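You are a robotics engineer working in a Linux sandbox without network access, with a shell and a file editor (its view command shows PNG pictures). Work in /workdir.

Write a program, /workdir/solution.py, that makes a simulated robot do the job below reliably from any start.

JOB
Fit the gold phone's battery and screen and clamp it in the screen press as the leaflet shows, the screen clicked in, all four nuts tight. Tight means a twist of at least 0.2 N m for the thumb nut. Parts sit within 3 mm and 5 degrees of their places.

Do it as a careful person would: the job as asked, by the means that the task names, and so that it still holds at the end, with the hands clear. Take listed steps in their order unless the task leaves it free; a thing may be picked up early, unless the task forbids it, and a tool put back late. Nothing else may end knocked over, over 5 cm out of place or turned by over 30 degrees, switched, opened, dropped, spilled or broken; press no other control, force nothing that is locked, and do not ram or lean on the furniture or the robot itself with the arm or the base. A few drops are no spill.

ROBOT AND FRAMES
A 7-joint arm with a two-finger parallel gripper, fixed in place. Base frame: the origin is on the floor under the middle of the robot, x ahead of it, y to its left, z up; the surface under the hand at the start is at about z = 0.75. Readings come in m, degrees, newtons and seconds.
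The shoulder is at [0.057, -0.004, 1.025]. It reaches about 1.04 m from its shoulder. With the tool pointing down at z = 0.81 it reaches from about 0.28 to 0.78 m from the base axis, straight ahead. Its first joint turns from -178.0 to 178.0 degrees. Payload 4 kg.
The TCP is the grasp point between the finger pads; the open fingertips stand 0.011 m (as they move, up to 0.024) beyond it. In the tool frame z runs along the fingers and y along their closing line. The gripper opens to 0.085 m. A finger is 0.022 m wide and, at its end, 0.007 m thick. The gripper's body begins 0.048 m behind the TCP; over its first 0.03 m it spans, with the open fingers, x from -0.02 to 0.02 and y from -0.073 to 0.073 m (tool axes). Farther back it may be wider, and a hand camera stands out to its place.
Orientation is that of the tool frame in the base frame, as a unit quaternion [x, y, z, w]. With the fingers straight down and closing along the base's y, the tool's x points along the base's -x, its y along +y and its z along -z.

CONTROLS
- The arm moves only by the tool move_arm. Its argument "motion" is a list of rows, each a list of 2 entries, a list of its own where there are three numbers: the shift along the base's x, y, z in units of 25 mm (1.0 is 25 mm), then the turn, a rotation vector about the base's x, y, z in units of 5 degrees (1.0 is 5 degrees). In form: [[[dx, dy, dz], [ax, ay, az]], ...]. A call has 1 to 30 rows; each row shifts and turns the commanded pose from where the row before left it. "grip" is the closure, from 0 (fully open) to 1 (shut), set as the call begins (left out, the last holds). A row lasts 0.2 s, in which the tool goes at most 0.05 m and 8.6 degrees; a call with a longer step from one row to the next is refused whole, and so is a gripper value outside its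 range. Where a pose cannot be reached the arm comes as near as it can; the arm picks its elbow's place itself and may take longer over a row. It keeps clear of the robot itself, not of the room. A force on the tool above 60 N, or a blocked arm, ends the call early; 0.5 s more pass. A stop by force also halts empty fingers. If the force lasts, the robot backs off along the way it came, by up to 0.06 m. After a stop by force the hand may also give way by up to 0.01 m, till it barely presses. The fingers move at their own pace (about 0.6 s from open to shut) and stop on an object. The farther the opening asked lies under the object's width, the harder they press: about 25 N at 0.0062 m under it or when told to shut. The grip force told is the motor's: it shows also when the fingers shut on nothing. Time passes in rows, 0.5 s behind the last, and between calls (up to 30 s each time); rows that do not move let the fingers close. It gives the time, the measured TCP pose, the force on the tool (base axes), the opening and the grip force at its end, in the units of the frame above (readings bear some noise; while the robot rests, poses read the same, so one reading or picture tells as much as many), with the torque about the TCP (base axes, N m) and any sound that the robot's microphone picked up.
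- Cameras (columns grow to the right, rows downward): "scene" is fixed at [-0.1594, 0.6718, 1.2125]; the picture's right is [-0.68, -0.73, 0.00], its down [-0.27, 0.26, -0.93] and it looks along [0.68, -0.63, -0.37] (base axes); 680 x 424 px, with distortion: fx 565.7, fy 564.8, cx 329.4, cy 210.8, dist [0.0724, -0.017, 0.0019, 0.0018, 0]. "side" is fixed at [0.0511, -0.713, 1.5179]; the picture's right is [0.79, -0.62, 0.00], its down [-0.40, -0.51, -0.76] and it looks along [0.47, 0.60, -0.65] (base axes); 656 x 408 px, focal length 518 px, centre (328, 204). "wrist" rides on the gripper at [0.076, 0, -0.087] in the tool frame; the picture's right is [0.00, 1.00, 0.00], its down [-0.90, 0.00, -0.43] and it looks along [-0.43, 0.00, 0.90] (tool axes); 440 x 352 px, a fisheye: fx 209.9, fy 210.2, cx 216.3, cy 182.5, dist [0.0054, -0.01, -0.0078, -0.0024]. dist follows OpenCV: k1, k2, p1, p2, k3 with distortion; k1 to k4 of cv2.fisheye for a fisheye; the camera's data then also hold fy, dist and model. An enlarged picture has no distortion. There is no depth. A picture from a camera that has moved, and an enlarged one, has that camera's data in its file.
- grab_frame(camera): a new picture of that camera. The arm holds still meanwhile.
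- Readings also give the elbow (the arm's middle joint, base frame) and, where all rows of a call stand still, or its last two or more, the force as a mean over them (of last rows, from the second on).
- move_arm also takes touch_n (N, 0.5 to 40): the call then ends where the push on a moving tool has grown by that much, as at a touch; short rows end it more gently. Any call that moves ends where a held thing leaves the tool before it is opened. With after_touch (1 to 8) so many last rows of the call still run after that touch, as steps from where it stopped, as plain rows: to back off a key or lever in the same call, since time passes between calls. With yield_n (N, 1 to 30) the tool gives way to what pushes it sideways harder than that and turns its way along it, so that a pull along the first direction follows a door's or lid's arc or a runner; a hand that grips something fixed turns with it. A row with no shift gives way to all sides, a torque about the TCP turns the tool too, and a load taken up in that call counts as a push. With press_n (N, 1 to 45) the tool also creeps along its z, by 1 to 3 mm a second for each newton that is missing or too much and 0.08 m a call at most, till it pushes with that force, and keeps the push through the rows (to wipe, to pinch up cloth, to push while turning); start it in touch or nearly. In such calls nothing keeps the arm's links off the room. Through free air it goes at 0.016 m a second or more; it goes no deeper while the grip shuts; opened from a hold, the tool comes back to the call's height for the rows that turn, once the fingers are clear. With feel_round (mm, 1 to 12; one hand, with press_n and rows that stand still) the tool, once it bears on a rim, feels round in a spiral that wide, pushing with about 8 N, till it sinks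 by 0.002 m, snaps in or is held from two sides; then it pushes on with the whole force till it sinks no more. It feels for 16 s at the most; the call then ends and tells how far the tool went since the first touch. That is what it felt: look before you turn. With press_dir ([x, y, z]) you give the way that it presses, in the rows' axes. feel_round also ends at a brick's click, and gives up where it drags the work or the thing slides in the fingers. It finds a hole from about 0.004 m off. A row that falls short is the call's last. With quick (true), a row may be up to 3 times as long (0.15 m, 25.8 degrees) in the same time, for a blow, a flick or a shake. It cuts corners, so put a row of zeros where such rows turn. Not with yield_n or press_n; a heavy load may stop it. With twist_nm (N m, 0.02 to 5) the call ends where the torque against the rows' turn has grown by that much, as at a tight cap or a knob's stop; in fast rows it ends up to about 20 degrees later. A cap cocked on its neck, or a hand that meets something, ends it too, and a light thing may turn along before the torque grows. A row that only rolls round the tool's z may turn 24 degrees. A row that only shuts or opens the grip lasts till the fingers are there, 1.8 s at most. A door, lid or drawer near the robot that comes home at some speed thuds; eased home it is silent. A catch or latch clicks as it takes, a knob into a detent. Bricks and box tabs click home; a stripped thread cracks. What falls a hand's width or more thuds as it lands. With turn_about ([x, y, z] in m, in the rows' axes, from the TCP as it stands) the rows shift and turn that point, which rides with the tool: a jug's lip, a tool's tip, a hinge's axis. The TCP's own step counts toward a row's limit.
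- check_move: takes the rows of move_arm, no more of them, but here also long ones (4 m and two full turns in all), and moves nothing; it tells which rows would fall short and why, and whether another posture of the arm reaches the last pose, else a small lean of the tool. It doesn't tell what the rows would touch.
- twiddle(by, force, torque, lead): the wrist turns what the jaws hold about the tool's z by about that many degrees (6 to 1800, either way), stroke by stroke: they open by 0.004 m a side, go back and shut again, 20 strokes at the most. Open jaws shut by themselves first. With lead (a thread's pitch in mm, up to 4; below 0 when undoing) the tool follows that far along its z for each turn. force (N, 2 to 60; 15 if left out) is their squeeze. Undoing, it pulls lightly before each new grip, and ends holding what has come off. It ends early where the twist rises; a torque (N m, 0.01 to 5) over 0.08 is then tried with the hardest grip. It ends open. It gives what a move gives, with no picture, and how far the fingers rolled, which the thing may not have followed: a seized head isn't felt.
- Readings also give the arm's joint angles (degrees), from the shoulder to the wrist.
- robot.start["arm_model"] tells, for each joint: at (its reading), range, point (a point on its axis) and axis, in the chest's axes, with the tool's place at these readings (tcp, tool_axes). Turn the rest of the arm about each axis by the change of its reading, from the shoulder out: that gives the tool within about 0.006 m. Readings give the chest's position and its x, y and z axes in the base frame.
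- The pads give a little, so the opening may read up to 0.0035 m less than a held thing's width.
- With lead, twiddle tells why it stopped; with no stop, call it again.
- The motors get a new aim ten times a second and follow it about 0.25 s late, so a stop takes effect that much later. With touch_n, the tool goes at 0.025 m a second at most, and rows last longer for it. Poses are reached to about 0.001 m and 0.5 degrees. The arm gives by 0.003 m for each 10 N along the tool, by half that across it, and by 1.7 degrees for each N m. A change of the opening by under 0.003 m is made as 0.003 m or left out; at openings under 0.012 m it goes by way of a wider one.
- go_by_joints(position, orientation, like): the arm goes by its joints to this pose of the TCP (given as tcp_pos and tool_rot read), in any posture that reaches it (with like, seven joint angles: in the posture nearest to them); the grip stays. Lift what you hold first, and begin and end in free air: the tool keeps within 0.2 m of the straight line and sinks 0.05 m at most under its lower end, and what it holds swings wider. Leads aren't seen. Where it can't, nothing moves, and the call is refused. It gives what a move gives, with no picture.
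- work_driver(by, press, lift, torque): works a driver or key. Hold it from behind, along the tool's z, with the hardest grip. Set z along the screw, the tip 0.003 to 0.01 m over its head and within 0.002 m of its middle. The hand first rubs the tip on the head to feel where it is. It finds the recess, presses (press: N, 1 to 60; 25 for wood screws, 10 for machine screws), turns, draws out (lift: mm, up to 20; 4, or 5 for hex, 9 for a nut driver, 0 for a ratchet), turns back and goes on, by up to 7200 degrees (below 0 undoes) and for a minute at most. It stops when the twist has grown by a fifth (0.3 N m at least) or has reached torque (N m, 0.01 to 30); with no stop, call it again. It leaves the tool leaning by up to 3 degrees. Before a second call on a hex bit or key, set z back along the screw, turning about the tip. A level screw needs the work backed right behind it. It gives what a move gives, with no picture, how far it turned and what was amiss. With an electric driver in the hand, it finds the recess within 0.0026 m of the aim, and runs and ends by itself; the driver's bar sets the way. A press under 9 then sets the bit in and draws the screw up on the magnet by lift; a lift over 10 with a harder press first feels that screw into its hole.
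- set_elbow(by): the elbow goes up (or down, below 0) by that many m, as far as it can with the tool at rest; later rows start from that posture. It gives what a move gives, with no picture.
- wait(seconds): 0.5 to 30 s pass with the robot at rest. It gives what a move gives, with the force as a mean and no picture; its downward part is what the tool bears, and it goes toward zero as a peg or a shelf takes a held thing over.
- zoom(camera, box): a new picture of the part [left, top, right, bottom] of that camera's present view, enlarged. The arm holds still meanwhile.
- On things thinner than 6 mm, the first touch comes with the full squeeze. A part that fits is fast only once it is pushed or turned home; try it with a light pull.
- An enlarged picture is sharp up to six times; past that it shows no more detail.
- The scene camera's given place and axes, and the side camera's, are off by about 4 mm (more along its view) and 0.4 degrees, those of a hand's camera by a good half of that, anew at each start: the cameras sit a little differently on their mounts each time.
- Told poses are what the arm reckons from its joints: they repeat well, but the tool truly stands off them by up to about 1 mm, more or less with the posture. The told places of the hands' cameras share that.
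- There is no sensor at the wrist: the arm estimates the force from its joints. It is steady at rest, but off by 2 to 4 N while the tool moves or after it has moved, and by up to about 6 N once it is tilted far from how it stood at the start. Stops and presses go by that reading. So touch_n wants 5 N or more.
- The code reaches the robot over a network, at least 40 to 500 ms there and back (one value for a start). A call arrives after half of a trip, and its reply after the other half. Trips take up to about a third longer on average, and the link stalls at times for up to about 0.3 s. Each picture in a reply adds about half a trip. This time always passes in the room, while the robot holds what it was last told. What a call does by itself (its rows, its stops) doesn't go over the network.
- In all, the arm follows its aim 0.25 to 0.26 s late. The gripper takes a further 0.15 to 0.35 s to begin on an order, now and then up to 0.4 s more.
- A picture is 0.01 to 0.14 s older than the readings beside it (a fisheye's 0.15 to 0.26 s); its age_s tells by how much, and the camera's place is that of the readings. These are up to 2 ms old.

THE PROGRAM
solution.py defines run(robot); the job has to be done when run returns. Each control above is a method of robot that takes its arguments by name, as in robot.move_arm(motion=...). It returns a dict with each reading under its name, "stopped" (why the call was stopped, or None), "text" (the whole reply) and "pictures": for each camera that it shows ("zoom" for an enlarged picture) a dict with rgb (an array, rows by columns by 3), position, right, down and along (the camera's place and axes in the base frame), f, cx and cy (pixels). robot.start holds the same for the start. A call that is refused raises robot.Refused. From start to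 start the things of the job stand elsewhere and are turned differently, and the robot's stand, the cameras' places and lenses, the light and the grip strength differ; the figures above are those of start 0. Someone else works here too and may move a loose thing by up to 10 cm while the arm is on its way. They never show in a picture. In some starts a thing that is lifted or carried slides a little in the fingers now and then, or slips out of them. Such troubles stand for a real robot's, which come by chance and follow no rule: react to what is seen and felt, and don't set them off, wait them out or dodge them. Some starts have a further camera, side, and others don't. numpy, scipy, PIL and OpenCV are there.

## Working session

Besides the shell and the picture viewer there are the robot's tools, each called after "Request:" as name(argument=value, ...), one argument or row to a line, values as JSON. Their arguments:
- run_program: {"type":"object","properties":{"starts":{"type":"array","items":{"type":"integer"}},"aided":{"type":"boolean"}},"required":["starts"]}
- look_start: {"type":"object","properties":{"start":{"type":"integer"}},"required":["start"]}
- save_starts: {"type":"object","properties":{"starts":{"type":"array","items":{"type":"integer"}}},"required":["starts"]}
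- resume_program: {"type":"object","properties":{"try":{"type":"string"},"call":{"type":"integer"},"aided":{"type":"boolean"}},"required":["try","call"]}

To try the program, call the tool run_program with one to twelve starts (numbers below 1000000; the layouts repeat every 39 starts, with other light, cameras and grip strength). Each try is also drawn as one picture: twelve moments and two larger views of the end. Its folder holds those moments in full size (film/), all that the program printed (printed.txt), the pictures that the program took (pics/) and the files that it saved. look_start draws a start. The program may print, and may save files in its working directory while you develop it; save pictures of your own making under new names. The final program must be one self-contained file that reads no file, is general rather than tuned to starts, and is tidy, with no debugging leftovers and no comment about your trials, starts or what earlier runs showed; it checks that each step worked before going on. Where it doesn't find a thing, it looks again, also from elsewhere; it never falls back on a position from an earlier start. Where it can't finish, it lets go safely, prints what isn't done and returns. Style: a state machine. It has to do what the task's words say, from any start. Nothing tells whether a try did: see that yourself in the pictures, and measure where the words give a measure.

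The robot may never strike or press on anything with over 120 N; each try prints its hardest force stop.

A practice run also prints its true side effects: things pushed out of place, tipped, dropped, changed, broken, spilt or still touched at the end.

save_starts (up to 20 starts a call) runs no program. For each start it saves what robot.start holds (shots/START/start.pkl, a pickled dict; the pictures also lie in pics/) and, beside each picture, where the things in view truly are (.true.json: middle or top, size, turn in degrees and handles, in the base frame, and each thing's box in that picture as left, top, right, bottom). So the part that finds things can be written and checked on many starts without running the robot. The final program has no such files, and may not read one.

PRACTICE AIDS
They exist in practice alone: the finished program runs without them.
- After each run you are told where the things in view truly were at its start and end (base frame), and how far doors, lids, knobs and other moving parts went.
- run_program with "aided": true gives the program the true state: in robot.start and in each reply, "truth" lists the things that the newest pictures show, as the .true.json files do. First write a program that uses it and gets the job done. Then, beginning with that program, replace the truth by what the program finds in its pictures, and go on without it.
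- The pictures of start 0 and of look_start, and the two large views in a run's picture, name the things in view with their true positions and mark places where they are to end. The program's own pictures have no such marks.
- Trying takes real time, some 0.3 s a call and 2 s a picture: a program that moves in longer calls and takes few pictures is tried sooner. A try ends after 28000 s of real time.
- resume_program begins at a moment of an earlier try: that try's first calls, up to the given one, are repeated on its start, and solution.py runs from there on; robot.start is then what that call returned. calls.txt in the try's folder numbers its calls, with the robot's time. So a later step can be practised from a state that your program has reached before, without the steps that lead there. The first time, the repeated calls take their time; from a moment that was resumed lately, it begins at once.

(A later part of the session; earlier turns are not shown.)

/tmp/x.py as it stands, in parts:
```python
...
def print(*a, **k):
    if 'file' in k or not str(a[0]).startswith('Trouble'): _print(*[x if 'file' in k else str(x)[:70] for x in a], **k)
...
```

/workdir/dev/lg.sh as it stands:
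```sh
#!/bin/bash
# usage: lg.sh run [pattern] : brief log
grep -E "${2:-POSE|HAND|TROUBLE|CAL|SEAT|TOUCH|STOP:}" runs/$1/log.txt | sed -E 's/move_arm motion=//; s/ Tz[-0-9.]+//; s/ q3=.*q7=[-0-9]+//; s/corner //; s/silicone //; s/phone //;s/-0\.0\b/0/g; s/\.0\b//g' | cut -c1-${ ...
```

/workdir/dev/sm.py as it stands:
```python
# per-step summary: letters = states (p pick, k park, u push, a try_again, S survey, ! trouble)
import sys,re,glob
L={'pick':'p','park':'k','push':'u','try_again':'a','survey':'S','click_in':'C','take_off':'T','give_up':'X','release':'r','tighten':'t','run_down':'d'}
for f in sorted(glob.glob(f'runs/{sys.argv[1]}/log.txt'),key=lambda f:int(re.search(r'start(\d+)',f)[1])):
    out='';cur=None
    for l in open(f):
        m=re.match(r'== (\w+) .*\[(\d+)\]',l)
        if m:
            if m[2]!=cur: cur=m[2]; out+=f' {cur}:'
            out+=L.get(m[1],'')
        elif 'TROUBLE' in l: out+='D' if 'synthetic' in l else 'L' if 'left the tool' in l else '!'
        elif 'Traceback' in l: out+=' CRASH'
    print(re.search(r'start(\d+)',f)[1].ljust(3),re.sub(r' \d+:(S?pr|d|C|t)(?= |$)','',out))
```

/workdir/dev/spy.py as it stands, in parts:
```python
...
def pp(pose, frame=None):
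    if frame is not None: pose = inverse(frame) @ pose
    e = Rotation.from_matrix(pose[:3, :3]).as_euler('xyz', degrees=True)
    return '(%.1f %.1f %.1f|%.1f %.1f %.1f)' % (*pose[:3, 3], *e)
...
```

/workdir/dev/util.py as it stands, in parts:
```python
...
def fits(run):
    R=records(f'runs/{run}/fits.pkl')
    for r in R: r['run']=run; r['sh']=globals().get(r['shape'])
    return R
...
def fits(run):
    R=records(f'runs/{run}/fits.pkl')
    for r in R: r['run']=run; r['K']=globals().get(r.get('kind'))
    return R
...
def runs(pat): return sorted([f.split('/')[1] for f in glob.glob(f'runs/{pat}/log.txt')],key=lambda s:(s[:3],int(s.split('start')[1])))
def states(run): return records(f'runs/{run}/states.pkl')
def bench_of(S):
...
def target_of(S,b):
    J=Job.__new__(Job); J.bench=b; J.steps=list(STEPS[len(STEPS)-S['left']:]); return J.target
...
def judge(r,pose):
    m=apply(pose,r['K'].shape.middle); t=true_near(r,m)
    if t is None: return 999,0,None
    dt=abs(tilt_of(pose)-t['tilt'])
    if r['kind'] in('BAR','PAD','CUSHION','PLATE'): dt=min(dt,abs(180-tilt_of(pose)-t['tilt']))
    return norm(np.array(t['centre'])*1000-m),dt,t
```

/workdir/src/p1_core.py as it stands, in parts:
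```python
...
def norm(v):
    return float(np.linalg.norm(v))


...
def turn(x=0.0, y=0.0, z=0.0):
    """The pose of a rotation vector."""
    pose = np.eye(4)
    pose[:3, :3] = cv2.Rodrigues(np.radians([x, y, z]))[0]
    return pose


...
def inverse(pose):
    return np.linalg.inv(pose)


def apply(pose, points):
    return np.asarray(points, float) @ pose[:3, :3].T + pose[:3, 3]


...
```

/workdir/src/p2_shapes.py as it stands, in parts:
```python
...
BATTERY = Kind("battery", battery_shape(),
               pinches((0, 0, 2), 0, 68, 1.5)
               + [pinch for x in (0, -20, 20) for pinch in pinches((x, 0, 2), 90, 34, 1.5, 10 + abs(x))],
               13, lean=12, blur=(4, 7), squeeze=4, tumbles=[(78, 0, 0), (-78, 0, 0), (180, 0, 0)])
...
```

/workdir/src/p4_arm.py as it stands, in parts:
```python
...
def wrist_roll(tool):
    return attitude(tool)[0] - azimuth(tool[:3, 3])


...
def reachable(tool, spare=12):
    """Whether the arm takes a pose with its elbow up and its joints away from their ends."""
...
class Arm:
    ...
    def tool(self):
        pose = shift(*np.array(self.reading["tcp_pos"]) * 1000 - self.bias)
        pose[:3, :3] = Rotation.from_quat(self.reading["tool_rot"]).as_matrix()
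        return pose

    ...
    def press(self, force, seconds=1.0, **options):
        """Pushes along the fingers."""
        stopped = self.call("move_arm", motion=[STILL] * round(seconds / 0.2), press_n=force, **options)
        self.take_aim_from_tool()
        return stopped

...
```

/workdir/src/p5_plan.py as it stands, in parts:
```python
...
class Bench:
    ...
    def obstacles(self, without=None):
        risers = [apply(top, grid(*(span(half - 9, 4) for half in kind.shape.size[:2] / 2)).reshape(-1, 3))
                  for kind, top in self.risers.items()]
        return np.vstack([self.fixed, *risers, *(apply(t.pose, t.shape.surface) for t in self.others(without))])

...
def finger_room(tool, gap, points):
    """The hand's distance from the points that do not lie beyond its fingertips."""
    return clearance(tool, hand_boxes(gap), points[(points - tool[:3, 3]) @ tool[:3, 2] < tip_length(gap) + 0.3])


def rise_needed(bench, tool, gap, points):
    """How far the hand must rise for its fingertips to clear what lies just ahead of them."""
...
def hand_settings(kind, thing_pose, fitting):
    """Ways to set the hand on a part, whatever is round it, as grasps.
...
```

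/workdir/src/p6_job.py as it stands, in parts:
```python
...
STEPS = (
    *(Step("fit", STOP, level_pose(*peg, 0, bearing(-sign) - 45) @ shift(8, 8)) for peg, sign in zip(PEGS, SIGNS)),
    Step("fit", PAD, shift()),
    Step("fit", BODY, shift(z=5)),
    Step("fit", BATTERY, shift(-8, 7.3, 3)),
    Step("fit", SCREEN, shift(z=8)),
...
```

```bash
cd /workdir && for f in dev/ev.sh dev/cut.sh dev/mk.sh dev/x_common.py dev/x_common2.py dev/x2.py dev/hooks.py dev/v9.py; do echo "## $f"; cat $f; done
```

```text
## dev/ev.sh
#!/bin/bash
# usage: ev.sh run start-pattern lines [extra pattern] : events only
dev/lg.sh $1 "POSE|HAND|TROUBLE|GRASP|== (park|try_again)|feel_round|$2${4:+|$4}" 400 | awk "/$2/{f=1} f" | sed -E 's/thumb //; s/clamp //; s/ prior \([^)]*\) ->//; s/ after.*//; s/ lead=1 torque=0.3 force=20 t[0-9.]+//; s/ press_n.*-1\] t[0-9.]+/ FR/; s/ t[0-9.]+ \(/ (/; s/stopped in row [0-9]+//; s/ [0-9.]+s$//; s/Pinch.point=//; s/, heading.*cost=[0-9.]+.//; s/np.float64//; s/, /,/g' | cut -c1-115 | head -$3
## dev/cut.sh
#!/bin/bash
# usage: cut.sh run pattern lines [nth] : raw log after the nth match, compact
awk -v n=${4:-1} "/$2/{c++} c>=n" runs/$1/log.txt | grep -v -E ' (wait|zoom|grab_frame) ' | head -$3 | sed -E 's/move_arm motion=//; s/ Tz[-0-9.]+//; s/ q3=.*q7=[-0-9]+//; s/ t[0-9.]+ \(/ (/; s/corner |silicone |phone |thumb |clamp |pressure //; s/-0\.0\b/0/g; s/\.0\b//g; s/, /,/g; s/stopped in row//; s/ after #.*//' | cut -c1-${W:-140}
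## dev/mk.sh
#!/bin/bash
# usage: mk.sh [extra script] [run call] : dev build (logging hooks); with run+call: loads the job state saved at that call
cd /workdir; (cat src/p[1-6]*.py dev/spy.py; if [ -n "$2" ]; then python - <<X
import pickle
o=open('runs/$2/states.pkl','rb')
while True:
    S=pickle.load(o)
    if S['n']==$3: break
print("STATE='%s'"%pickle.dumps(S).hex())
X
else echo "STATE=''"; fi; cat dev/hooks.py $1) > solution.py; python -m py_compile solution.py
## dev/x_common.py
X0 = {0: 0.4568, 1: 0.4222, 2: 0.3875, 3: 0.5399, 4: 0.4883, 5: 0.3922, 6: 0.4537, 7: 0.4237, 8: 0.4148, 9: 0.3771, 10: 0.4495, 11: 0.4649, 12: 0.3688, 13: 0.3008, 14: 0.3358, 15: 0.3736, 16: 0.3517, 17: 0.4204, 18: 0.4402, 19: 0.4522}
def which(J):
    x = J.arm.robot.start['tcp_pos'][0]; k = min(X0, key=lambda k: abs(X0[k] - x)); return k if abs(X0[k] - x) < 4e-4 else None
MOST_ATTEMPTS = 16
CAP = 3000
_print = print
def print(*a, **k):
    if 'file' in k or not str(a[0]).startswith('Trouble'): _print(*[x if 'file' in k else str(x)[:70] for x in a], **k)
DONE = set()
def once(*key):
    if key in DONE: return False
    DONE.add(key); return True
def drop(J, seed=0, lo=0.0):
    arm = J.arm; k = J.thing.kind; rng = np.random.default_rng([seed, which(J) or 0, len(J.steps)])
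    goal = raised(J.target @ inverse(J.in_tool), J.bench.press[2, 3] + (30 if k is STOP else 62) - J.target[2, 3])
    rows = arm.rows_through(plan_route(J.bench, arm.aim, goal, arm.gap, J.thing, J.in_tool), 22)
    n = max(0, int(len(rows) * rng.uniform(lo, 1.0)) - 3)
    if n: arm.call('move_arm', motion=rows[:n][:30])
    arm.call('move_arm', motion=rows[n:n + 5], grip=float(max(0, 1 - (arm.gap + 5) / OPEN)))
    raise Trouble('synthetic drop')
def BEFORE(J, name):
    if J.arm.reading['clock'] > CAP and name in ('locate', 'survey'): raise SystemExit
    return TRIAL(J, name, which(J))
## dev/x_common2.py
def drop(J, seed=0, lo=0.0, hi=1.1):
    arm = J.arm; k = J.thing.kind; rng = np.random.default_rng([seed, which(J) or 0, len(J.steps)])
    goal = raised(J.target @ inverse(J.in_tool), J.bench.press[2, 3] + (30 if k is STOP else 62) - J.target[2, 3])
    rows = arm.rows_through(plan_route(J.bench, arm.aim, goal, arm.gap, J.thing, J.in_tool), 22)
    n = int(len(rows) * rng.uniform(lo, hi))
    if n: arm.call('move_arm', motion=rows[:n][:30])
    arm.call('move_arm', motion=(rows[n:n + 2] + [STILL])[:2], grip=float(max(0, 1 - (arm.gap + 5) / OPEN)))
    raise Trouble('synthetic drop')
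## dev/x2.py
CAP = 2700
FLIP = {6: BATTERY, 4: BODY, 13: SCREEN}
def TRIAL(J, name, w):
    k = J.thing and J.thing.kind
    if w in (1, 3, 10, 11):
        if name == 'carry' and k not in (STOP, NUT):
            for i in range(2):
                if once('drop', len(J.steps), i): drop(J, i + 5)
        if name == 'carry' and k is NUT and once('drop', len(J.steps)): drop(J, 3, 0.6, 1.3)
        if name in ('run_down', 'tighten'): return J.step_done
        if name == 'insert' and k is BAR and once('early', len(J.steps)):
            seat = J.target @ inverse(J.in_tool); J.arm.align(raised(seat, 25)); J.arm.feel(raised(seat, 14), 6, 1.5); return J.release
    if w in FLIP and k is FLIP[w] and name == 'plan' and once('flip'):
        J.thing.pose = J.thing.pose @ shift(z=k.shape.height) @ turn(x=180); J.attempts = 12
## dev/hooks.py
_Job = Job
def _kind_of(shape): return ([k for k, v in globals().items() if isinstance(v, Kind) and v.shape is shape and k.isupper()] or ['PRESS'])[0]
def _keep(tag, pics, **k):
    J = CUR[0]
    with open('fits.pkl', 'ab') as o:
        b = J.bench
        pickle.dump(dict(tag=tag, n=J.arm.robot.n, pics=[(p.meta, p.gap) for p in pics], mount=J.arm.mount, gain=J.arm.gain, press=b and b.press, truth=J.arm.robot.truth,
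                         risers=b and {_kind_of(k.shape): p for k, p in b.risers.items()}, loose=b and [(_kind_of(t.shape), t.pose) for t in b.loose], fitted=b and [(_kind_of(t.shape), t.pose) for t in b.fitted], **k), o)
CUR = [None]
def _P(): return CUR[0].bench.press
_fp = find_pose
def find_pose(bench, thing, pictures):
    t = time.process_time(); f = _fp(bench, thing, pictures)
    _keep('pose', pictures, kind=_kind_of(thing.shape), prior=thing.pose, sight=thing.sight, pose=f.pose, support=f.support, in_view=f.in_view, state=CUR[0].now)
    say('  POSE', thing.kind.name, 'prior', pp(thing.pose, _P()), '->', pp(f.pose, _P()), '%.2f %.2f %.1fs' % (f.support, f.in_view, time.process_time() - t)); return f
_fh = find_in_hand
def find_in_hand(thing, in_tool, picture, *a):
    r = _fh(thing, in_tool, picture, *a)
    _keep('hand', [picture], kind=_kind_of(thing.shape), in_tool=in_tool, seen=r, state=CUR[0].now)
    say('  HAND', thing.kind.name, None if r is None else pp(r, in_tool)); return r
_st = spot_things
def spot_things(bench, pictures, kind, foot):
    r = _st(bench, pictures, kind, foot)
    if kind is NUT: _keep('survey', pictures)
    say('  SPOT', kind.name, ' '.join('%.2f@%.0f,%.0f' % (s, *apply(inverse(_P()), t.middle)[:2]) for s, t in sorted(r, key=lambda x: -x[0])[:6])); return r
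_pg = plan_grasp
def plan_grasp(*a):
    t = time.process_time(); g = _pg(*a)
    say('  GRASP', g and '%s w%.0f/%.0f c%.0f %s%s' % (pp(g.tool @ turn(x=180), g.pose), g.width, g.opening, g.cost, 'F' * bool(g.final), 'S' * bool(g.scrapes)), '%.1fs' % (time.process_time() - t)); return g
_cal = calibrate
def calibrate(pictures, press):
    r = _cal(pictures, press); _keep('cal', pictures, guess=press, result=r); say('  CAL', pp(r[0]), pp(r[1]), 'guess', pp(press, r[1]), r[2]); CUR[0].arm.robot.frame = r[1]; return r
def _dump(J, name):
    b = J.bench
    if b is None: return
    T = lambda t: (_kind_of(t.shape), t.pose, t.measured, t is J.thing)
    with open('states.pkl', 'ab') as o:
        pickle.dump(dict(n=J.arm.robot.n, state=name, mount=J.arm.mount, gain=J.arm.gain, press=b.press, risers={_kind_of(k.shape): p for k, p in b.risers.items()}, loose=[T(t) for t in b.loose], fitted=[T(t) for t in b.fitted],
                         left=len(J.steps), grasp=J.grasp and tuple(J.grasp), in_tool=J.in_tool, surveys=J.surveys, unloaded=J.unloaded), o)
def _load(J, S):
    J.arm.mount, J.arm.gain = S['mount'], S['gain']; b = J.bench = Bench(S['press']); J.arm.robot.frame = b.press
    b.risers = {globals()[k]: p for k, p in S['risers'].items()}
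    for lst, key in ((b.loose, 'loose'), (b.fitted, 'fitted')):
        for k, pose, m, cur in S[key]:
            t = Thing(globals()[k], pose); t.measured = m; lst.append(t)
            if cur: J.thing = t
    J.steps = list(STEPS[len(STEPS) - S['left']:]); J.in_tool = S['in_tool']; J.surveys = S['surveys']; J.unloaded = S['unloaded']
    if S['grasp']: g = S['grasp']; J.grasp = Grasp(*g)
def _wrap(name):
    f = getattr(Job, name)
    def g(self):
        self.now = name; _dump(self, name)
        say('==', name, self.steps and f'{self.steps[0].action} {self.steps[0].kind.name} [{len(STEPS) - len(self.steps)}]', f'after #{self.arm.robot.n}')
        if name == 'insert': say('  SEAT', pp(self.target @ inverse(self.in_tool) @ turn(x=180), _P()))
        try:
            r = BEFORE(self, name)
            return r() if r else f(self)
        except Trouble as e:
            say('!! TROUBLE in', name, e); raise
    setattr(Job, name, g)
STATES = 'find_press calibrate survey locate plan pick park carry insert try_again start_thread release inspect click_in run_down tighten recover finish give_up push take_off'.split()
for _n in STATES:
    if hasattr(Job, _n): _wrap(_n)
def BEFORE(J, name): return None
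def run(robot):
    spy = Spy(robot); J = CUR[0] = Job(spy); spy.bias = J.arm.bias
    if STATE:
        S = pickle.loads(bytes.fromhex(STATE)); _load(J, S); first = getattr(J, S['state']); real = J.find_press
        J.find_press = first
    try: J.run()
    except SystemExit: pass
    except Exception:
        say(traceback.format_exc()); print(traceback.format_exc()[-600:])
    say('END cpu', time.process_time())
## dev/v9.py
# replay find_pose on recorded pictures; print the wrong ones. v9.py runpattern [kinds] [only: old-bad]
exec(open('dev/all.py').read())
from multiprocessing import Pool
cv2.setNumThreads(1)
def one(i):
    r=R[i]
    b,th=bench_at(r); t0=time.time(); f=find_pose(b,th,pics(r)); d,dt,t=judge(r,f.pose); dp=judge(r,r['prior'])[0]
    ok=f.support>=LIKELY and f.in_view>=.3; good=d<4.5 and dt<(8 if r['kind'] in('NUT','BATTERY') else 5)
    tag='ok' if ok and good else 'absent' if not ok and dp>35 else 'WRONG' if ok else 'MISS'
    return tag,time.time()-t0,f"{r['run'].replace('_start','s')}:{r['n']} {r['kind']} {tag} {f.support:.2f}/{f.in_view:.1f} (was {r['support']:.2f}) d{d:.0f} dt{dt:.0f} prior{dp:.0f} true t{t and t['tilt']} {t and apply(inverse(r['press']),np.array(t['centre'])*1000).round()}"
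R=[r for run in runs(sys.argv[1]) for r in fits(run) if r['tag']=='pose' and (len(sys.argv)<3 or sys.argv[2]=='all' or r['kind'] in sys.argv[2])]
if len(sys.argv)>3: R=[r for r in R if r['support']<.7 or judge(r,r['pose'])[0]>4.5 or judge(r,r['pose'])[1]>5]
with Pool(2) as p: out=p.map(one,range(len(R)),1)
import collections; print(collections.Counter(o[0] for o in out),'mean %.1fs max %.0fs'%(np.mean([o[1] for o in out]),max(o[1] for o in out)))
for o in out:
    if o[0] in('WRONG','MISS'): print(o[2])
```

```bash
cd /workdir && export OMP_NUM_THREADS=1; python dev/sm.py '020*' | cut -c1-330; dev/ev.sh 020_start15 'POSE body' 12 | cut -c1-220
```

```text
1    4:pDpkpDpkpr 5:pk!S!S!S!S!S!S!S!S!S!S!S!S!S!S!X
3    0:Sp!!Spr 4:pD 5:pk!S!S!S!S!S!S!S!S!S!S!S!S!S!S!X
4    2:!Spr 5:pk!S!S!X
6    1:!Spr 3:pkpr 5:pk!S!S!S!S!S!S!S!S!S!S!S!S!S!S!X
10   2:pkpr 4:pDpkpDpr 5:pDpDpr 6:pkpkpkpkupkpkpkpkpkuupkpkpkX
11   4:pD 5:pk!S!S!S!S!S!S!S!S!S!S!S!S!S!S!X
12   0:Spkpr 4:pLp!pkpr 5:pk!S!S!S!S!S!S!S!S!S!S!S!S!S!S!X
13   0:Spkpr 5:pk!S!S!S!S!S!S!S!S!S!S!S!S!S!S!X
15   5:pk!S!S!S!S!S!S!S!S!S!S!S!S!S!S!X
16   1:!Spr 5:pkLpLpkpr 6:pru!S 7:prpk!S!S!S!!!!!!!!!!!X
17   0:Spar 6:pkpkpkpkuupkpkpkuupkpkpkuX
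18   0:SpLpr 1:pkpr 6:pLprpLp! 17:pLpkpLpr 19:pLpr
  POSE body (210.1 -10.7 5.6|179.6 -0.1 0.1) 0.95 1.00
  GRASP (14.1 0 -6.7|180 54 180) w58/72 c267 
== park fit body [5]
  HAND body (0.3 0 0|0 0 0)
  GRASP (0 0 20.9|0 0 0) w58/72 c13 F
  POSE body (382.5 7.2 30.5|0 0 97) 0.10 0.68
!! TROUBLE in inspect the body is not seen where it was expected
  POSE body (396.5 -6.5 -6.2|0 0 -140.5) 0.12 1.00
!! TROUBLE in inspect the body is not seen where it was expected
  POSE body (403.4 5.2 -7.9|0 0 117.5) 0.11 1.00
!! TROUBLE in inspect the body is not seen where it was expected
  POSE body (106 266.6 5.8|0 0 -77.3) 0.14 0.82
```

```bash
cd /workdir && cat dev/all.py dev/util.py dev/v8.py | head -150
```

```text
import glob as _g
for _f in sorted(_g.glob('/workdir/src/p*.py'))+['/workdir/dev/util.py']: exec(compile(open(_f).read(),_f,'exec'))
import pickle,json,glob,sys,time
import warnings; warnings.filterwarnings("ignore")
np.set_printoptions(precision=2,suppress=True,linewidth=200)
def truth(s):
    T={}
    for f in glob.glob(f'shots/{s}/pics/*.true.json'):
        for t in json.load(open(f))['things']: T[(t['name'],tuple(t['centre']))]=t
    T=list(T.values()); g={t['name']:np.array(t['centre'])*1000 for t in T}
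    yaw=bearing(g['slim battery']-g['silicone pad'])
    return T,level_pose(*g['silicone pad'][:2],764,yaw)@level_pose(80,-210,0,90)
def tool_of(read):
    tool=shift(*np.array(read['tcp_pos'])*1000); tool[:3,:3]=Rotation.from_quat(read['tool_rot']).as_matrix(); return tool
def sheet(ims,cols,out='pics/a.png',size=None):
    ims=[np.clip(i,0,255).astype('u1') for i in ims]
    if size: ims=[cv2.resize(i,(size,int(size*i.shape[0]/i.shape[1])),interpolation=cv2.INTER_AREA) for i in ims]
    H=max(i.shape[0] for i in ims); W=max(i.shape[1] for i in ims)
    ims=[np.pad(i,((0,H-i.shape[0]),(0,W-i.shape[1]),(0,0))) for i in ims]; ims+=[ims[0]*0]*(-len(ims)%cols)
    cv2.imwrite(out,np.vstack([np.hstack(ims[i:i+cols]) for i in range(0,len(ims),cols)])[...,::-1])
def overlay(shape,fit,p,text='',blockers=()):
    im=np.clip(255*(np.clip(p.rgb,0,255)/255)**.8,0,255).astype('u1').copy()
    idx,_=visible_edges(shape,fit.pose,p,[*blockers,*hand_solids(p.tool,p.gap)])
    for u in p.project(apply(fit.pose,shape.edges[idx,0])): cv2.circle(im,(int(round(u[0])),int(round(u[1]))),1,(0,255,255),-1)
    cv2.putText(im,f'{text} {fit.support:.2f} {fit.in_view:.2f}',(4,18),0,.6,(255,255,0),2); return im
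def records(f):
    out=[]
    try:
        with open(f,'rb') as o:
            while True: out.append(pickle.load(o))
    except (EOFError,FileNotFoundError,pickle.UnpicklingError): return out
_idx={}
def pic_of(run,meta,gap,mount,gain):
    if run not in _idx: _idx[run]=[(json.load(open(f)),f[:-4]+'png') for f in sorted(glob.glob(f'runs/{run}/pics/*.json'),key=lambda f:int(f.split('/')[-1].split('_')[0])) if 'true' not in f]
    if 'png' in meta: rgb=cv2.imdecode(meta['png'],1)
    else: rgb=cv2.imread([f for j,f in _idx[run] if np.allclose(j['position'],meta['position'],atol=1e-5) and abs(j['cx']-meta['cx'])<.01 and j.get('age_s')==meta.get('age_s')][0])[...,::-1]
    p=Picture({**meta,'rgb':rgb},mount,gap=gap); p.tool=p.told@inverse(CAMERA_IN_TOOL); p.rgb=p.rgb*np.float32(gain); p.n=meta.get('n'); return p
def fits(run):
    R=records(f'runs/{run}/fits.pkl')
    for r in R: r['run']=run; r['sh']=globals().get(r['shape'])
    return R
def pics(r): return [pic_of(r['run'],m,g,r['mount'],r['gain']) for m,g in r['pics']]
def fits(run):
    R=records(f'runs/{run}/fits.pkl')
    for r in R: r['run']=run; r['K']=globals().get(r.get('kind'))
    return R
def bench_at(r):
    b=Bench(r['press']); b.loose=[Thing(globals()[k],p) for k,p in r['loose']]; b.fitted=[Thing(globals()[k],p) for k,p in r['fitted']]
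    th=None; b.risers={globals()[k]:p for k,p in (r.get('risers') or {}).items()}
    if 'prior' in r: th=[t for t in b.loose+b.fitted if t.kind is r['K'] and np.allclose(t.pose,r['prior'])][0]; th.sight=r.get('sight',UP)
    return b,th
def pp(pose, frame=None):
    if frame is not None: pose = inverse(frame) @ pose
    e = Rotation.from_matrix(pose[:3, :3]).as_euler('xyz', degrees=True)
    return ('(%.1f %.1f %.1f|%.1f %.1f %.1f)' % (*pose[:3, 3], *e)).replace('-0.0','0').replace('.0','')
def runs(pat): return sorted([f.split('/')[1] for f in glob.glob(f'runs/{pat}/log.txt')],key=lambda s:(s[:3],int(s.split('start')[1])))
def states(run): return records(f'runs/{run}/states.pkl')
def bench_of(S):
    b=Bench(S['press']); th=None
    if isinstance(S['risers'],dict): b.risers={globals()[k]:p for k,p in S['risers'].items()}
    else: b.fixed=np.vstack([b.fixed,S['risers']])
    for lst,key in ((b.loose,'loose'),(b.fitted,'fitted')):
        for k,pose,m,cur in S[key]:
            t=Thing(globals()[k],pose); t.measured=m; lst.append(t)
            if cur: th=t
    return b,th
def target_of(S,b):
    J=Job.__new__(Job); J.bench=b; J.steps=list(STEPS[len(STEPS)-S['left']:]); return J.target
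TRUE={'STOP':'corner stop','PAD':'silicone pad','BODY':'phone body','BATTERY':'slim battery','SCREEN':'phone screen','CUSHION':'rubber cushion','PLATE':'pressure plate','BAR':'clamp bar','NUT':'thumb nut'}
def true_near(r,point):
    T=r['truth'] or []; T=T['things'] if isinstance(T,dict) else T
    T=[t for t in T if t['name']==TRUE[r['kind']] and 'centre' in t]
    return min(T,key=lambda t:norm(np.array(t['centre'])*1000-point)) if T else None
def judge(r,pose):
    m=apply(pose,r['K'].shape.middle); t=true_near(r,m)
    if t is None: return 999,0,None
    dt=abs(tilt_of(pose)-t['tilt'])
    if r['kind'] in('BAR','PAD','CUSHION','PLATE'): dt=min(dt,abs(180-tilt_of(pose)-t['tilt']))
    return norm(np.array(t['centre'])*1000-m),dt,t
# overlays: v8.py cols size run:n ...
exec(open('dev/all.py').read())
ims=[]
for a in sys.argv[3:]:
    run,n=a.split(':'); run=run.replace('s','_start'); r=min([r for r in fits(run) if r['tag'] in('pose','hand')],key=lambda r:abs(r['n']-int(n))); b,th=bench_at(r)
    for p in pics(r):
        pose=r['pose'] if r['tag']=='pose' else p.tool@(r['seen'] if r['seen'] is not None else r['in_tool'])
        ims.append(overlay(r['K'].shape,Fit(pose,r.get('support',0),r.get('in_view',0)),p,str(r['n']),b.blockers(th) if th else []))
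sheet(ims,int(sys.argv[1]),size=int(sys.argv[2]))
```

```bash
cd /workdir && for s in 1 3 4 6 10 11 12 13 15 16 17; do echo "-- $s"; grep -E 'POSE (phone body|battery|screen)' -B1 runs/020_start$s/log.txt | grep -v '^--' | paste - - | sed -E 's/ zoom.*POSE//; s/prior \([^)]*\) ->//' | cut -c1-90 | head -4; done
```

```text
-- 1
#376 phone body  (209.8 -11.2 5.5|-179.7 0.1 -0.0) 0.93 1.00 1.0s
#401 phone body  (255.7 156.5 68.9|-17.8 45.4 29.6) 0.15 0.70 2.0s
#436 phone body  (-431.0 -101.5 25.0|0.0 0.0 0.0) 0.12 0.80 2.3s
#473 phone body  (325.7 254.4 26.5|-0.0 0.0 -90.0) 0.17 0.89 2.2s
-- 3
#324 phone body  (215.0 0.3 4.3|178.8 -0.1 0.6) 0.96 1.00 0.9s
#351 phone body  (5.0 177.0 97.7|6.6 -76.5 -97.6) 0.33 0.53 2.3s
#387 phone body  (-407.8 58.4 -7.7|0.0 -0.0 -105.5) 0.14 0.84 2.3s
#424 phone body  (-387.9 154.8 6.2|0.0 0.0 89.3) 0.19 0.99 2.5s
-- 4
#304 phone body  (210.0 -10.8 -2.4|0.0 0.0 0.1) 0.86 1.00 0.9s
#331 phone body  (124.7 229.5 32.8|-24.0 -81.2 -63.9) 0.35 0.37 2.1s
#369 phone body  (-395.2 -29.8 11.1|-0.0 -0.0 88.9) 0.14 0.96 2.4s
#406 phone body  (-408.7 105.4 -20.8|-0.0 -0.0 90.1) -0.09 0.94 2.6s
-- 6
#350 phone body  (210.2 -10.8 4.8|-179.6 0.1 0.0) 0.97 1.00 1.0s
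#375 phone body  (-44.0 127.5 44.6|-3.4 -25.6 92.6) 0.12 0.80 2.4s
#414 phone body  (-387.4 -130.2 9.9|-0.0 0.0 -127.7) 0.10 0.93 2.4s
#449 phone body  (-400.7 128.1 49.3|155.6 0.7 -90.4) 0.21 0.79 2.5s
-- 10
#385 phone body  (209.9 -11.3 -2.1|0.0 -0.0 -0.0) 0.92 1.00 1.0s
#408 phone body  (116.3 -6.2 13.7|0.1 14.8 0.9) 0.87 1.00 1.1s
#433 phone body  (46.9 -2.9 23.1|-4.3 -14.1 0.3) 0.86 1.00 1.1s
#462 phone body  (-0.5 -0.5 5.7|0.0 -0.0 -0.2) 0.92 0.88 1.0s
-- 11
#262 phone body  (219.2 -1.9 4.4|178.7 -0.1 -0.8) 0.96 1.00 1.0s
#287 phone body  (37.5 140.8 21.8|-0.0 -0.0 96.9) 0.16 0.64 3.0s
#324 phone body  (-441.8 137.6 -12.9|0.0 -0.0 -161.3) 0.20 0.87 2.3s
#362 phone body  (-438.7 137.6 1.4|0.0 0.0 -166.6) 0.22 0.90 2.4s
-- 12
#379 phone body  (210.1 -11.0 4.8|-179.9 -0.1 -0.1) 0.91 1.00 1.0s
#405 phone body  (-17.7 143.8 71.2|55.9 -78.8 65.6) 0.23 0.93 2.4s
#443 phone body  (-412.3 -5.0 -5.1|175.7 -0.4 89.9) 0.36 0.74 2.3s
#480 phone body  (-406.9 134.0 -12.1|-0.0 0.0 90.1) 0.18 0.94 2.3s
-- 13
#298 phone body  (210.4 -11.2 4.8|179.7 0.1 0.0) 0.93 1.00 0.9s
#325 phone body  (131.3 216.5 48.3|9.7 -78.7 -100.7) 0.25 0.45 2.0s
#360 phone body  (-413.2 30.4 -7.3|-0.0 0.0 121.5) 0.12 0.85 2.3s
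#397 phone body  (-414.1 30.3 -9.2|-0.0 0.0 122.2) 0.11 0.85 2.6s
-- 15
#287 phone body  (210.1 -10.7 5.6|179.6 -0.1 0.1) 0.95 1.00 0.9s
#314 phone body  (382.5 7.2 30.5|-0.0 -0.0 97.0) 0.10 0.68 2.7s
#352 phone body  (396.5 -6.5 -6.2|0.0 -0.0 -140.5) 0.12 1.00 2.4s
#389 phone body  (403.4 5.2 -7.9|-0.0 -0.0 117.5) 0.11 1.00 2.4s
-- 16
#317 phone body  (209.6 -10.2 4.7|-179.8 -0.0 0.1) 0.95 1.00 1.1s
#342 phone body  (176.1 23.9 3.2|170.9 -0.9 -6.4) 0.88 1.00 2.3s
#364 phone body  (171.4 21.5 2.6|170.2 -1.1 -5.9) 0.87 1.00 0.9s
#391 phone body  (209.3 -12.5 -2.5|0.0 0.0 -1.1) 0.88 1.00 0.9s
-- 17
#293 phone body  (210.2 -10.8 -2.5|0.0 0.0 -0.1) 0.86 1.00 0.9s
#331 phone body  (-0.5 0.5 5.7|0.0 0.0 0.1) 0.84 0.90 1.2s
#340 battery  (210.0 -92.7 -2.5|-0.0 -0.0 0.0) 0.81 1.00 0.5s
#365 battery  (209.9 -94.1 -2.5|-0.0 -0.0 0.6) 0.86 1.00 0.5s
```

```bash
cd /workdir && export OMP_NUM_THREADS=1; rm -f pics/a.png; python dev/v8.py 4 300 020s1:401 020s3:351 020s6:375 020s11:287 020s12:405 020s13:325 020s15:314 020s4:331; python - <<'X'
exec(open('dev/all.py').read())
for run in runs('020*')+runs('019*'):
    for r in fits(run):
        if r['tag']=='pose' and r['kind'] in('BODY','BATTERY','SCREEN'):
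            d,dt,t=judge(r,r['prior'])
            if t and t['tilt']>60 and d<60: print(run,r['n'],r['kind'],t['tilt'],round(d),apply(inverse(r['press']),np.array(t['centre'])*1000).round(),'%.2f'%r['support'])
X
```

```text
020_start6 561 BODY 180 22 [-30. 135. -10.] 0.15
020_start6 673 BODY 180 19 [-30. 135. -10.] 0.13
020_start6 746 BODY 180 25 [-30. 135. -10.] 0.14
020_start11 471 BODY 180 29 [ 37. 135. -10.] 0.20
020_start13 838 BODY 180 31 [150. 147.  -7.] -0.09
020_start15 352 BODY 178 11 [380.  -0.  -8.] 0.12
020_start15 389 BODY 178 11 [380.  -0.  -8.] 0.11
020_start15 497 BODY 178 51 [380.  -0.  -8.] 0.11
020_start15 534 BODY 178 10 [380.  -0.  -8.] 0.10
020_start15 571 BODY 178 7 [380.  -0.  -8.] 0.10
020_start15 720 BODY 178 14 [380.  -0.  -8.] 0.12
020_start15 759 BODY 178 9 [380.  -0.  -8.] 0.33
020_start15 795 BODY 178 54 [380.  -0.  -8.] 0.12
020_start15 831 BODY 178 14 [380.  -0.  -8.] 0.13
```

View /workdir/pics/a.png

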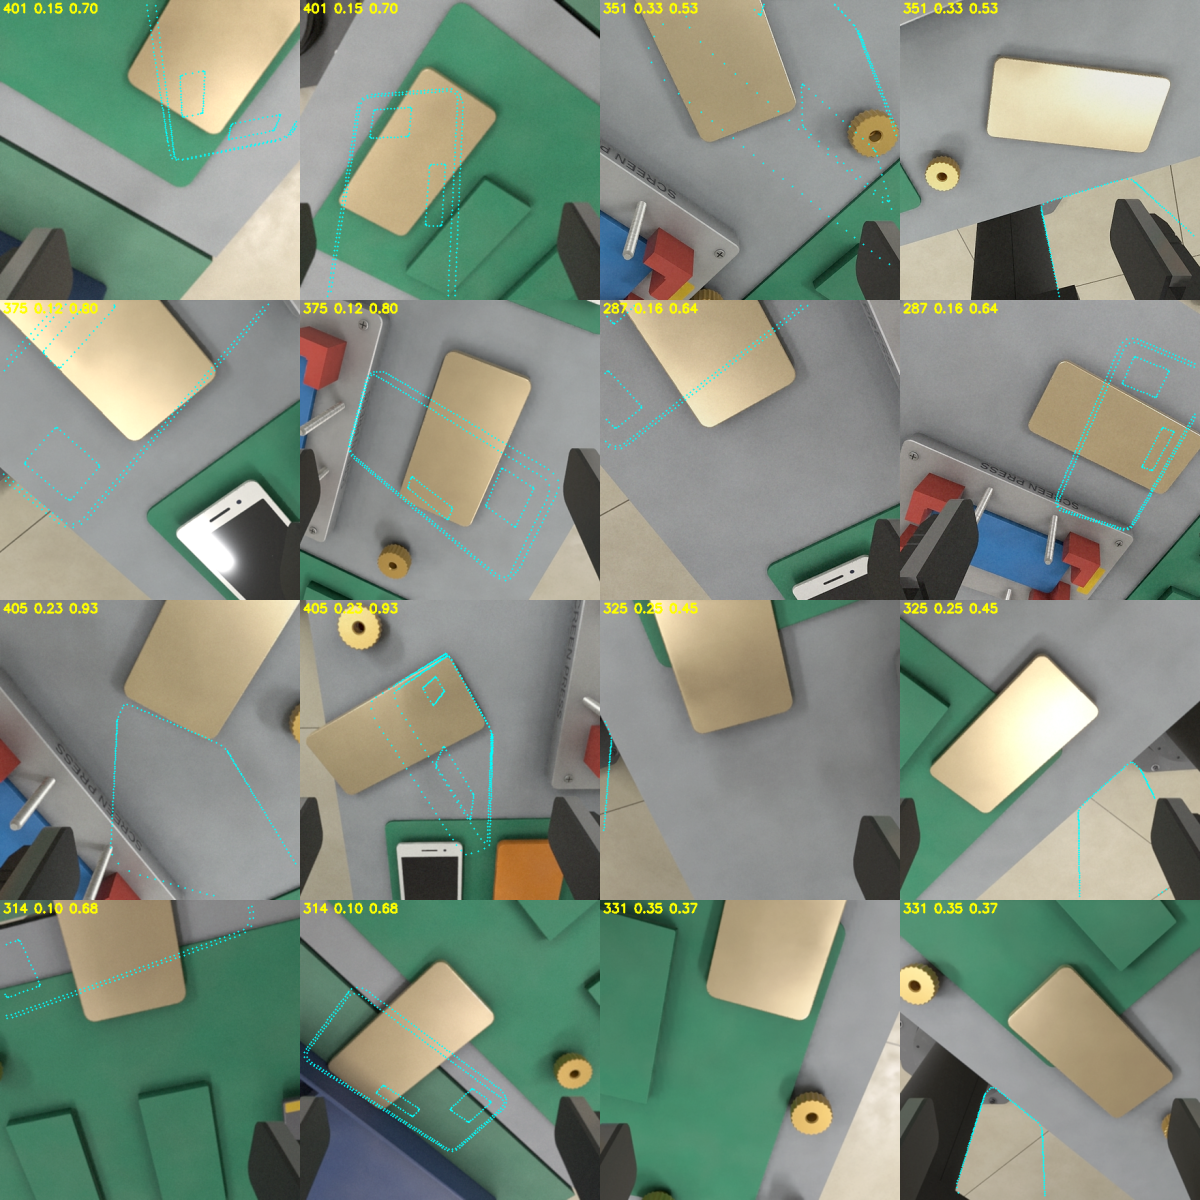

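```bash
cd /workdir && export OMP_NUM_THREADS=1; dev/ev.sh 020_start17 'POSE battery' 30 | grep -v '^  GRASP.*F$' | cut -c1-120; echo; dev/ev.sh 020_start16 'POSE battery' 40 | cut -c1-120
```

```text
  POSE battery (210 -92.7 -2.5|0 0 0) 0.81 1.00
  GRASP (0 1.6 18.4|0 -6 -90) w68/82 c70 
== park fit battery [6]
  HAND battery (0 -0.1 0|0 0 0)
  GRASP (0 1.6 18.4|0 -6 -90) w68/82 c67 
  POSE battery (209.9 -94.1 -2.5|0 0 0.6) 0.86 1.00
  GRASP (0 1.6 18.4|0 -6 -90) w68/82 c72 
== park fit battery [6]
  HAND battery (0 0.3 0|0 0 0.1)
  GRASP (0 1.6 18.4|0 -6 -90) w68/82 c67 
  POSE battery (209.4 -94.5 -2.4|0 0 0.7) 0.80 1.00
  GRASP (0 4.7 16.6|0 -18 -90) w68/82 c85 
== park fit battery [6]
  HAND battery (0 0.1 0|0 0 0)
  GRASP (0 1.6 18.4|0 -6 -90) w68/82 c67 
  POSE battery (210.1 -94 -2.7|0 0 -0.3) 0.84 1.00
  GRASP (0 6.2 16|0 -24 -90) w68/82 c92 
== park fit battery [6]
  HAND battery (0 -0.5 0|0 0 0)
  GRASP (0 1.6 18.4|0 -6 -90) w68/82 c67 
  POSE battery (209 -94.5 -2.8|0 0 -0.1) 0.76 1.00
  GRASP (10.8 0 20.8|0 -30 180) w34/48 c102 
  POSE battery (228.6 -94.3 -2.8|0 0 0) 0.80 1.00
  GRASP (0 1.6 18.4|0 -6 -90) w68/82 c69 
  POSE battery (229.3 -94.1 -2.6|0 0 0.1) 0.80 1.00
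  GRASP (0 1.6 18.4|0 -6 -90) w68/82 c74 
== park fit battery [6]
  HAND battery (0 0.9 1.5|5.2 0 -0.1)
  GRASP (0 1.6 18.4|0 -6 -90) w68/82 c67 
  POSE battery (209.3 -94.2 -2.8|0 0 0.5) 0.87 1.00

  POSE battery (209.7 -92.6 -3.4|0 0 0.2) 0.81 1.00
  GRASP (0 1.6 18.4|0 -6 -90) w68/82 c36 F
  HAND battery (0 0.5 0|0 0 0.1)
  POSE battery (-8 8.5 10.9|177.7 0 0.2) 0.86 1.00
  GRASP None
!! TROUBLE in push the battery cannot be reached where it lies
  POSE battery (-8.3 7 9.7|0 0 0.2) 0.83 1.00
  POSE screen (-207.7 164.2 -2.1|0 0 -0.5) 0.97 1.00
  GRASP (0 0 18|0 0 180) w55/69 c15 F
  HAND screen (0.1 0.1 0|0 0 0)
  POSE screen (0.9 0.6 14.6|-179.8 -0.1 0) 0.93 0.97
  GRASP (8.7 0 -19.3|180 42 0) w55/69 c394 S
== park fit screen [7]
  HAND screen (-4.1 0 1|0 -5.6 0.1)
  GRASP (0 0 20.8|0 0 180) w55/69 c36 FS
  POSE screen (27 235.2 34.9|0 0 180) 0.13 0.43
!! TROUBLE in inspect the screen is not seen where it was expected
  POSE screen (-4.8 -93 4.4|0 0 -90) 0.17 0.88
!! TROUBLE in inspect the screen is not seen where it was expected
  POSE screen (-3.2 -90.7 -2|0 0 89.9) 0.20 0.85
!! TROUBLE in inspect the screen is not seen where it was expected
!! TROUBLE in inspect a pose was out of reach
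!! TROUBLE in recover a pose was out of reach
!! TROUBLE in recover a pose was out of reach
!! TROUBLE in recover a pose was out of reach
!! TROUBLE in recover a pose was out of reach
!! TROUBLE in recover a pose was out of reach
!! TROUBLE in recover a pose was out of reach
!! TROUBLE in recover a pose was out of reach
!! TROUBLE in recover a pose was out of reach
!! TROUBLE in recover a pose was out of reach
!! TROUBLE in recover a pose was out of reach
```

```bash
cd /workdir && export OMP_NUM_THREADS=1; cat dev/g3.py; python - <<'X'
exec(open('dev/all.py').read())
for run in ('020_start17','020_start10','020_start16'):
    S=[s for s in states(run) if s['state']=='plan' and s['left']==len(STEPS)-6][0]
    b,th=bench_of(S); T=target_of(S,b)
    print(run,[(t.kind.name[-5:],pp(t.pose,b.press)) for t in b.fitted])
    print([(t.kind.name[-5:],apply(inverse(b.press),t.middle).round()) for t in b.loose if norm(t.middle-b.press[:3,3])<150])
    pts=b.obstacles(th); there=pts[pts[:,2]>T[2,3]+8]
    for g in sorted(hand_settings(BATTERY,th.pose,True),key=lambda g:g.cost)[:6]:
        seat=T@inverse(g.pose)@g.tool
        print(pp(g.tool@turn(x=180),g.pose),g.final,reachable(g.tool),'rise %.1f'%rise_needed(b,g.tool,g.width,pts),reachable(seat,-8),'roll %.0f'%wrist_roll(seat),'room %.1f'%finger_room(seat,g.width+6,there))
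X
W=170 dev/cut.sh 020_start16 'TROUBLE in inspect' 28 3 | tail -22
```

```text
# replay planner at logged plan states: g3.py runpat [n]
exec(open('dev/all.py').read())
for run in runs(sys.argv[1]):
    for S in states(run):
        if S['state']!='plan' or (len(sys.argv)>2 and str(S['n']) not in sys.argv[2:]): continue
        b,th=bench_of(S); t=time.time(); g=plan_grasp(b,th,th.pose,target_of(S,b),0); s=''
        if g and not g.final:
            it=inverse(g.tool)@g.pose
            try: s='park '+pp(plan_parking(b,th,it,g.width+12,raised(g.tool,40),target_of(S,b))@it,b.press)
            except Trouble as e: s=str(e)
        try: a,_,w=plan_push(b,th,0); s+=' push '+pp(a@turn(x=180),b.press)+str((w@b.press[:3,:3])[:2].round())
        except Trouble as e: s+=' NOPUSH'
        print(run[:3]+'s'+run[9:],S['n'],th.kind.name[-5:],pp(th.pose,b.press),g and '%s w%.0f c%.0f %s'%(pp(g.tool@turn(x=180),b.press),g.width,g.cost,'F'*g.final),s,'%.1fs'%(time.time()-t))
020_start17 [(' stop', '(60.2 -27.5 0|0 0 89.4)'), (' stop', '(-59.1 -26.9 0|0 0 0.3)'), (' stop', '(59.8 27.3 0|0 0 -179.7)'), (' stop', '(-58.6 27.9 0|0 0 -90.2)'), ('e pad', '(-0.5 0.4 0|0 0 -0.1)'), (' body', '(-0.5 0.5 5|0 0 0.1)')]
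[('b nut', array([  88., -104.,   -6.]))]
(0 0 17.3|0 0 90) True False rise -7.7 False roll -162 room 1.2
(0 0 17.3|0 0 -90) True True rise -7.7 True roll 18 room 1.2
(0 1.6 18.4|0 6 90) True False rise -7.7 False roll -162 room 1.2
(0 -1.6 18.4|0 -6 90) True False rise -7.7 False roll -162 room 1.2
(0 -1.6 18.4|0 6 -90) True True rise -7.7 True roll 18 room 1.2
(0 1.6 18.4|0 -6 -90) True True rise -7.7 True roll 18 room 1.2
020_start10 [(' stop', '(59.5 -27.1 0|0 0 89.7)'), (' stop', '(-59.6 -27.1 0|0 0 0.4)'), (' stop', '(59.5 26.8 0|0 0 179.9)'), (' stop', '(-58.9 27.3 0|0 0 -90)'), ('e pad', '(-0.2 0.3 0|0 0 -0.1)'), (' body', '(-0.5 -0.5 5|0 0 -0.2)')]
[]
(0 0 17.3|0 0 90) True False rise -7.7 False roll -156 room 1.5
(0 0 17.3|0 0 -90) True True rise -7.7 True roll 24 room 1.5
(0 1.6 18.4|0 6 90) True False rise -7.7 False roll -156 room 1.5
(0 -1.6 18.4|0 -6 90) True False rise -7.7 False roll -156 room 1.5
(0 -1.6 18.4|0 6 -90) True True rise -7.7 True roll 24 room 1.5
(0 1.6 18.4|0 -6 -90) True True rise -7.7 True roll 24 room 1.5
020_start16 [(' stop', '(59.4 -27 0|0 0 89.9)'), (' stop', '(-59.3 -27 0|0 0 -0.1)'), (' stop', '(59.1 28.1 0|0 0 179.6)'), (' stop', '(-59.4 27.6 0|0 0 -90.1)'), ('e pad', '(0 -0.3 0|0 0 0.2)'), (' body', '(0.9 0.2 5|0 0 0.1)')]
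[('p bar', array([-36., -94.,  -8.]))]
(0 0 17.3|0 0 90) True False rise -7.7 False roll -159 room 3.3
(0 0 17.3|0 0 -90) True True rise -7.7 True roll 21 room 3.3
(0 1.6 18.4|0 6 90) True False rise -7.7 False roll -159 room 3.3
(0 -1.6 18.4|0 -6 90) True False rise -7.7 False roll -159 room 3.3
(0 -1.6 18.4|0 6 -90) True True rise -7.7 True roll 21 room 3.3
(0 1.6 18.4|0 -6 -90) True True rise -7.7 True roll 21 room 3.3
#619 19 (-22.9 14.3 158|0 -25.1 -113.3) F[-1,0.6,-1.1] g85.1/0.1  
#623 8 (-283.9 -59.9 158.8|0.2 -25.2 -131) F[-1,0.2,-0.7] g85.1/0.1  
#627 8 (-276.5 211.5 159.1|0.1 -25 -149.7) F[0.4,0.1,-0.2] g85.1/0.1  
#631 7 (-14.6 221.5 158.7|-0.2 -25 -126.9) F[0,0.2,-0.2] g85.1/0  
#635 10 (224.5 244.7 166.2|-0.1 -15 -77.5) F[-0.2,0.2,-1.4] g85.1/0.1  
#639 8 (231.6 -54.5 159.2|0 -24.9 -83.6) F[-0.8,-0.5,-0.6] g85.1/0.1  
  SPOT cushion 0.98@-208,78 0.18@-240,36 0.16@-176,36 0.16@-236,120 0.14@-174,120 0.09@-288,78
  SPOT screen 0.04@-30,-94 0.03@12,-96 0.03@-216,222 0.03@-72,-84 0.03@-312,18 0.02@-146,-20
  SPOT screen 0.07@12,-96 0.06@-30,-90 0.03@-358,112 0.03@-72,-84 0.02@-392,84 0.02@-142,-16
  SPOT bar 0.84@-334,64 0.37@-38,-94 0.09@-34,-76 0.01@102,22
  SPOT nut 0.83@262,184 0.53@268,-194 0.46@364,210 0.43@316,-104 0.15@104,116 0.15@4,118
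  SPOT plate 0.94@-208,-10 0.29@-276,-144 0.28@78,198 0.26@-346,-174 0.25@76,-100 0.24@250,-262
== locate fit screen [7]
== inspect fit screen [7]
#643 1 grip=0 (231.6 -54.3 159.6|0 -25 -83.6) F[-0.8,-0.4,-0.6] g85.1/0  
#644 7 (25.3 -84.7 124.2|0.1 0 -106.7) F[-0.2,-0.2,0.7] g85.1/0.1  
#648 13 (21.1 -71.3 123.2|-0.3 0 163.3) F[0.5,0.8,0.8] g85.1/0  
  POSE screen prior (6.9 -87.2 45.8|0 0 -66) -> (-3.2 -90.7 -2|0 0 89.9) 0.20 0.85 1.8s
!! TROUBLE in inspect the screen is not seen where it was expected
== recover fit screen [7]
#653 1 grip=0 (20.9 -71.4 123.6|-0.2 0 163.4) F[0.3,1.1,0.9] g85.1/0.1  
#654 4 (20.7 -71.6 159.3|-0.1 0.1 163.4) F[-0.2,1.6,-1.5] g85.1/0.1  
```

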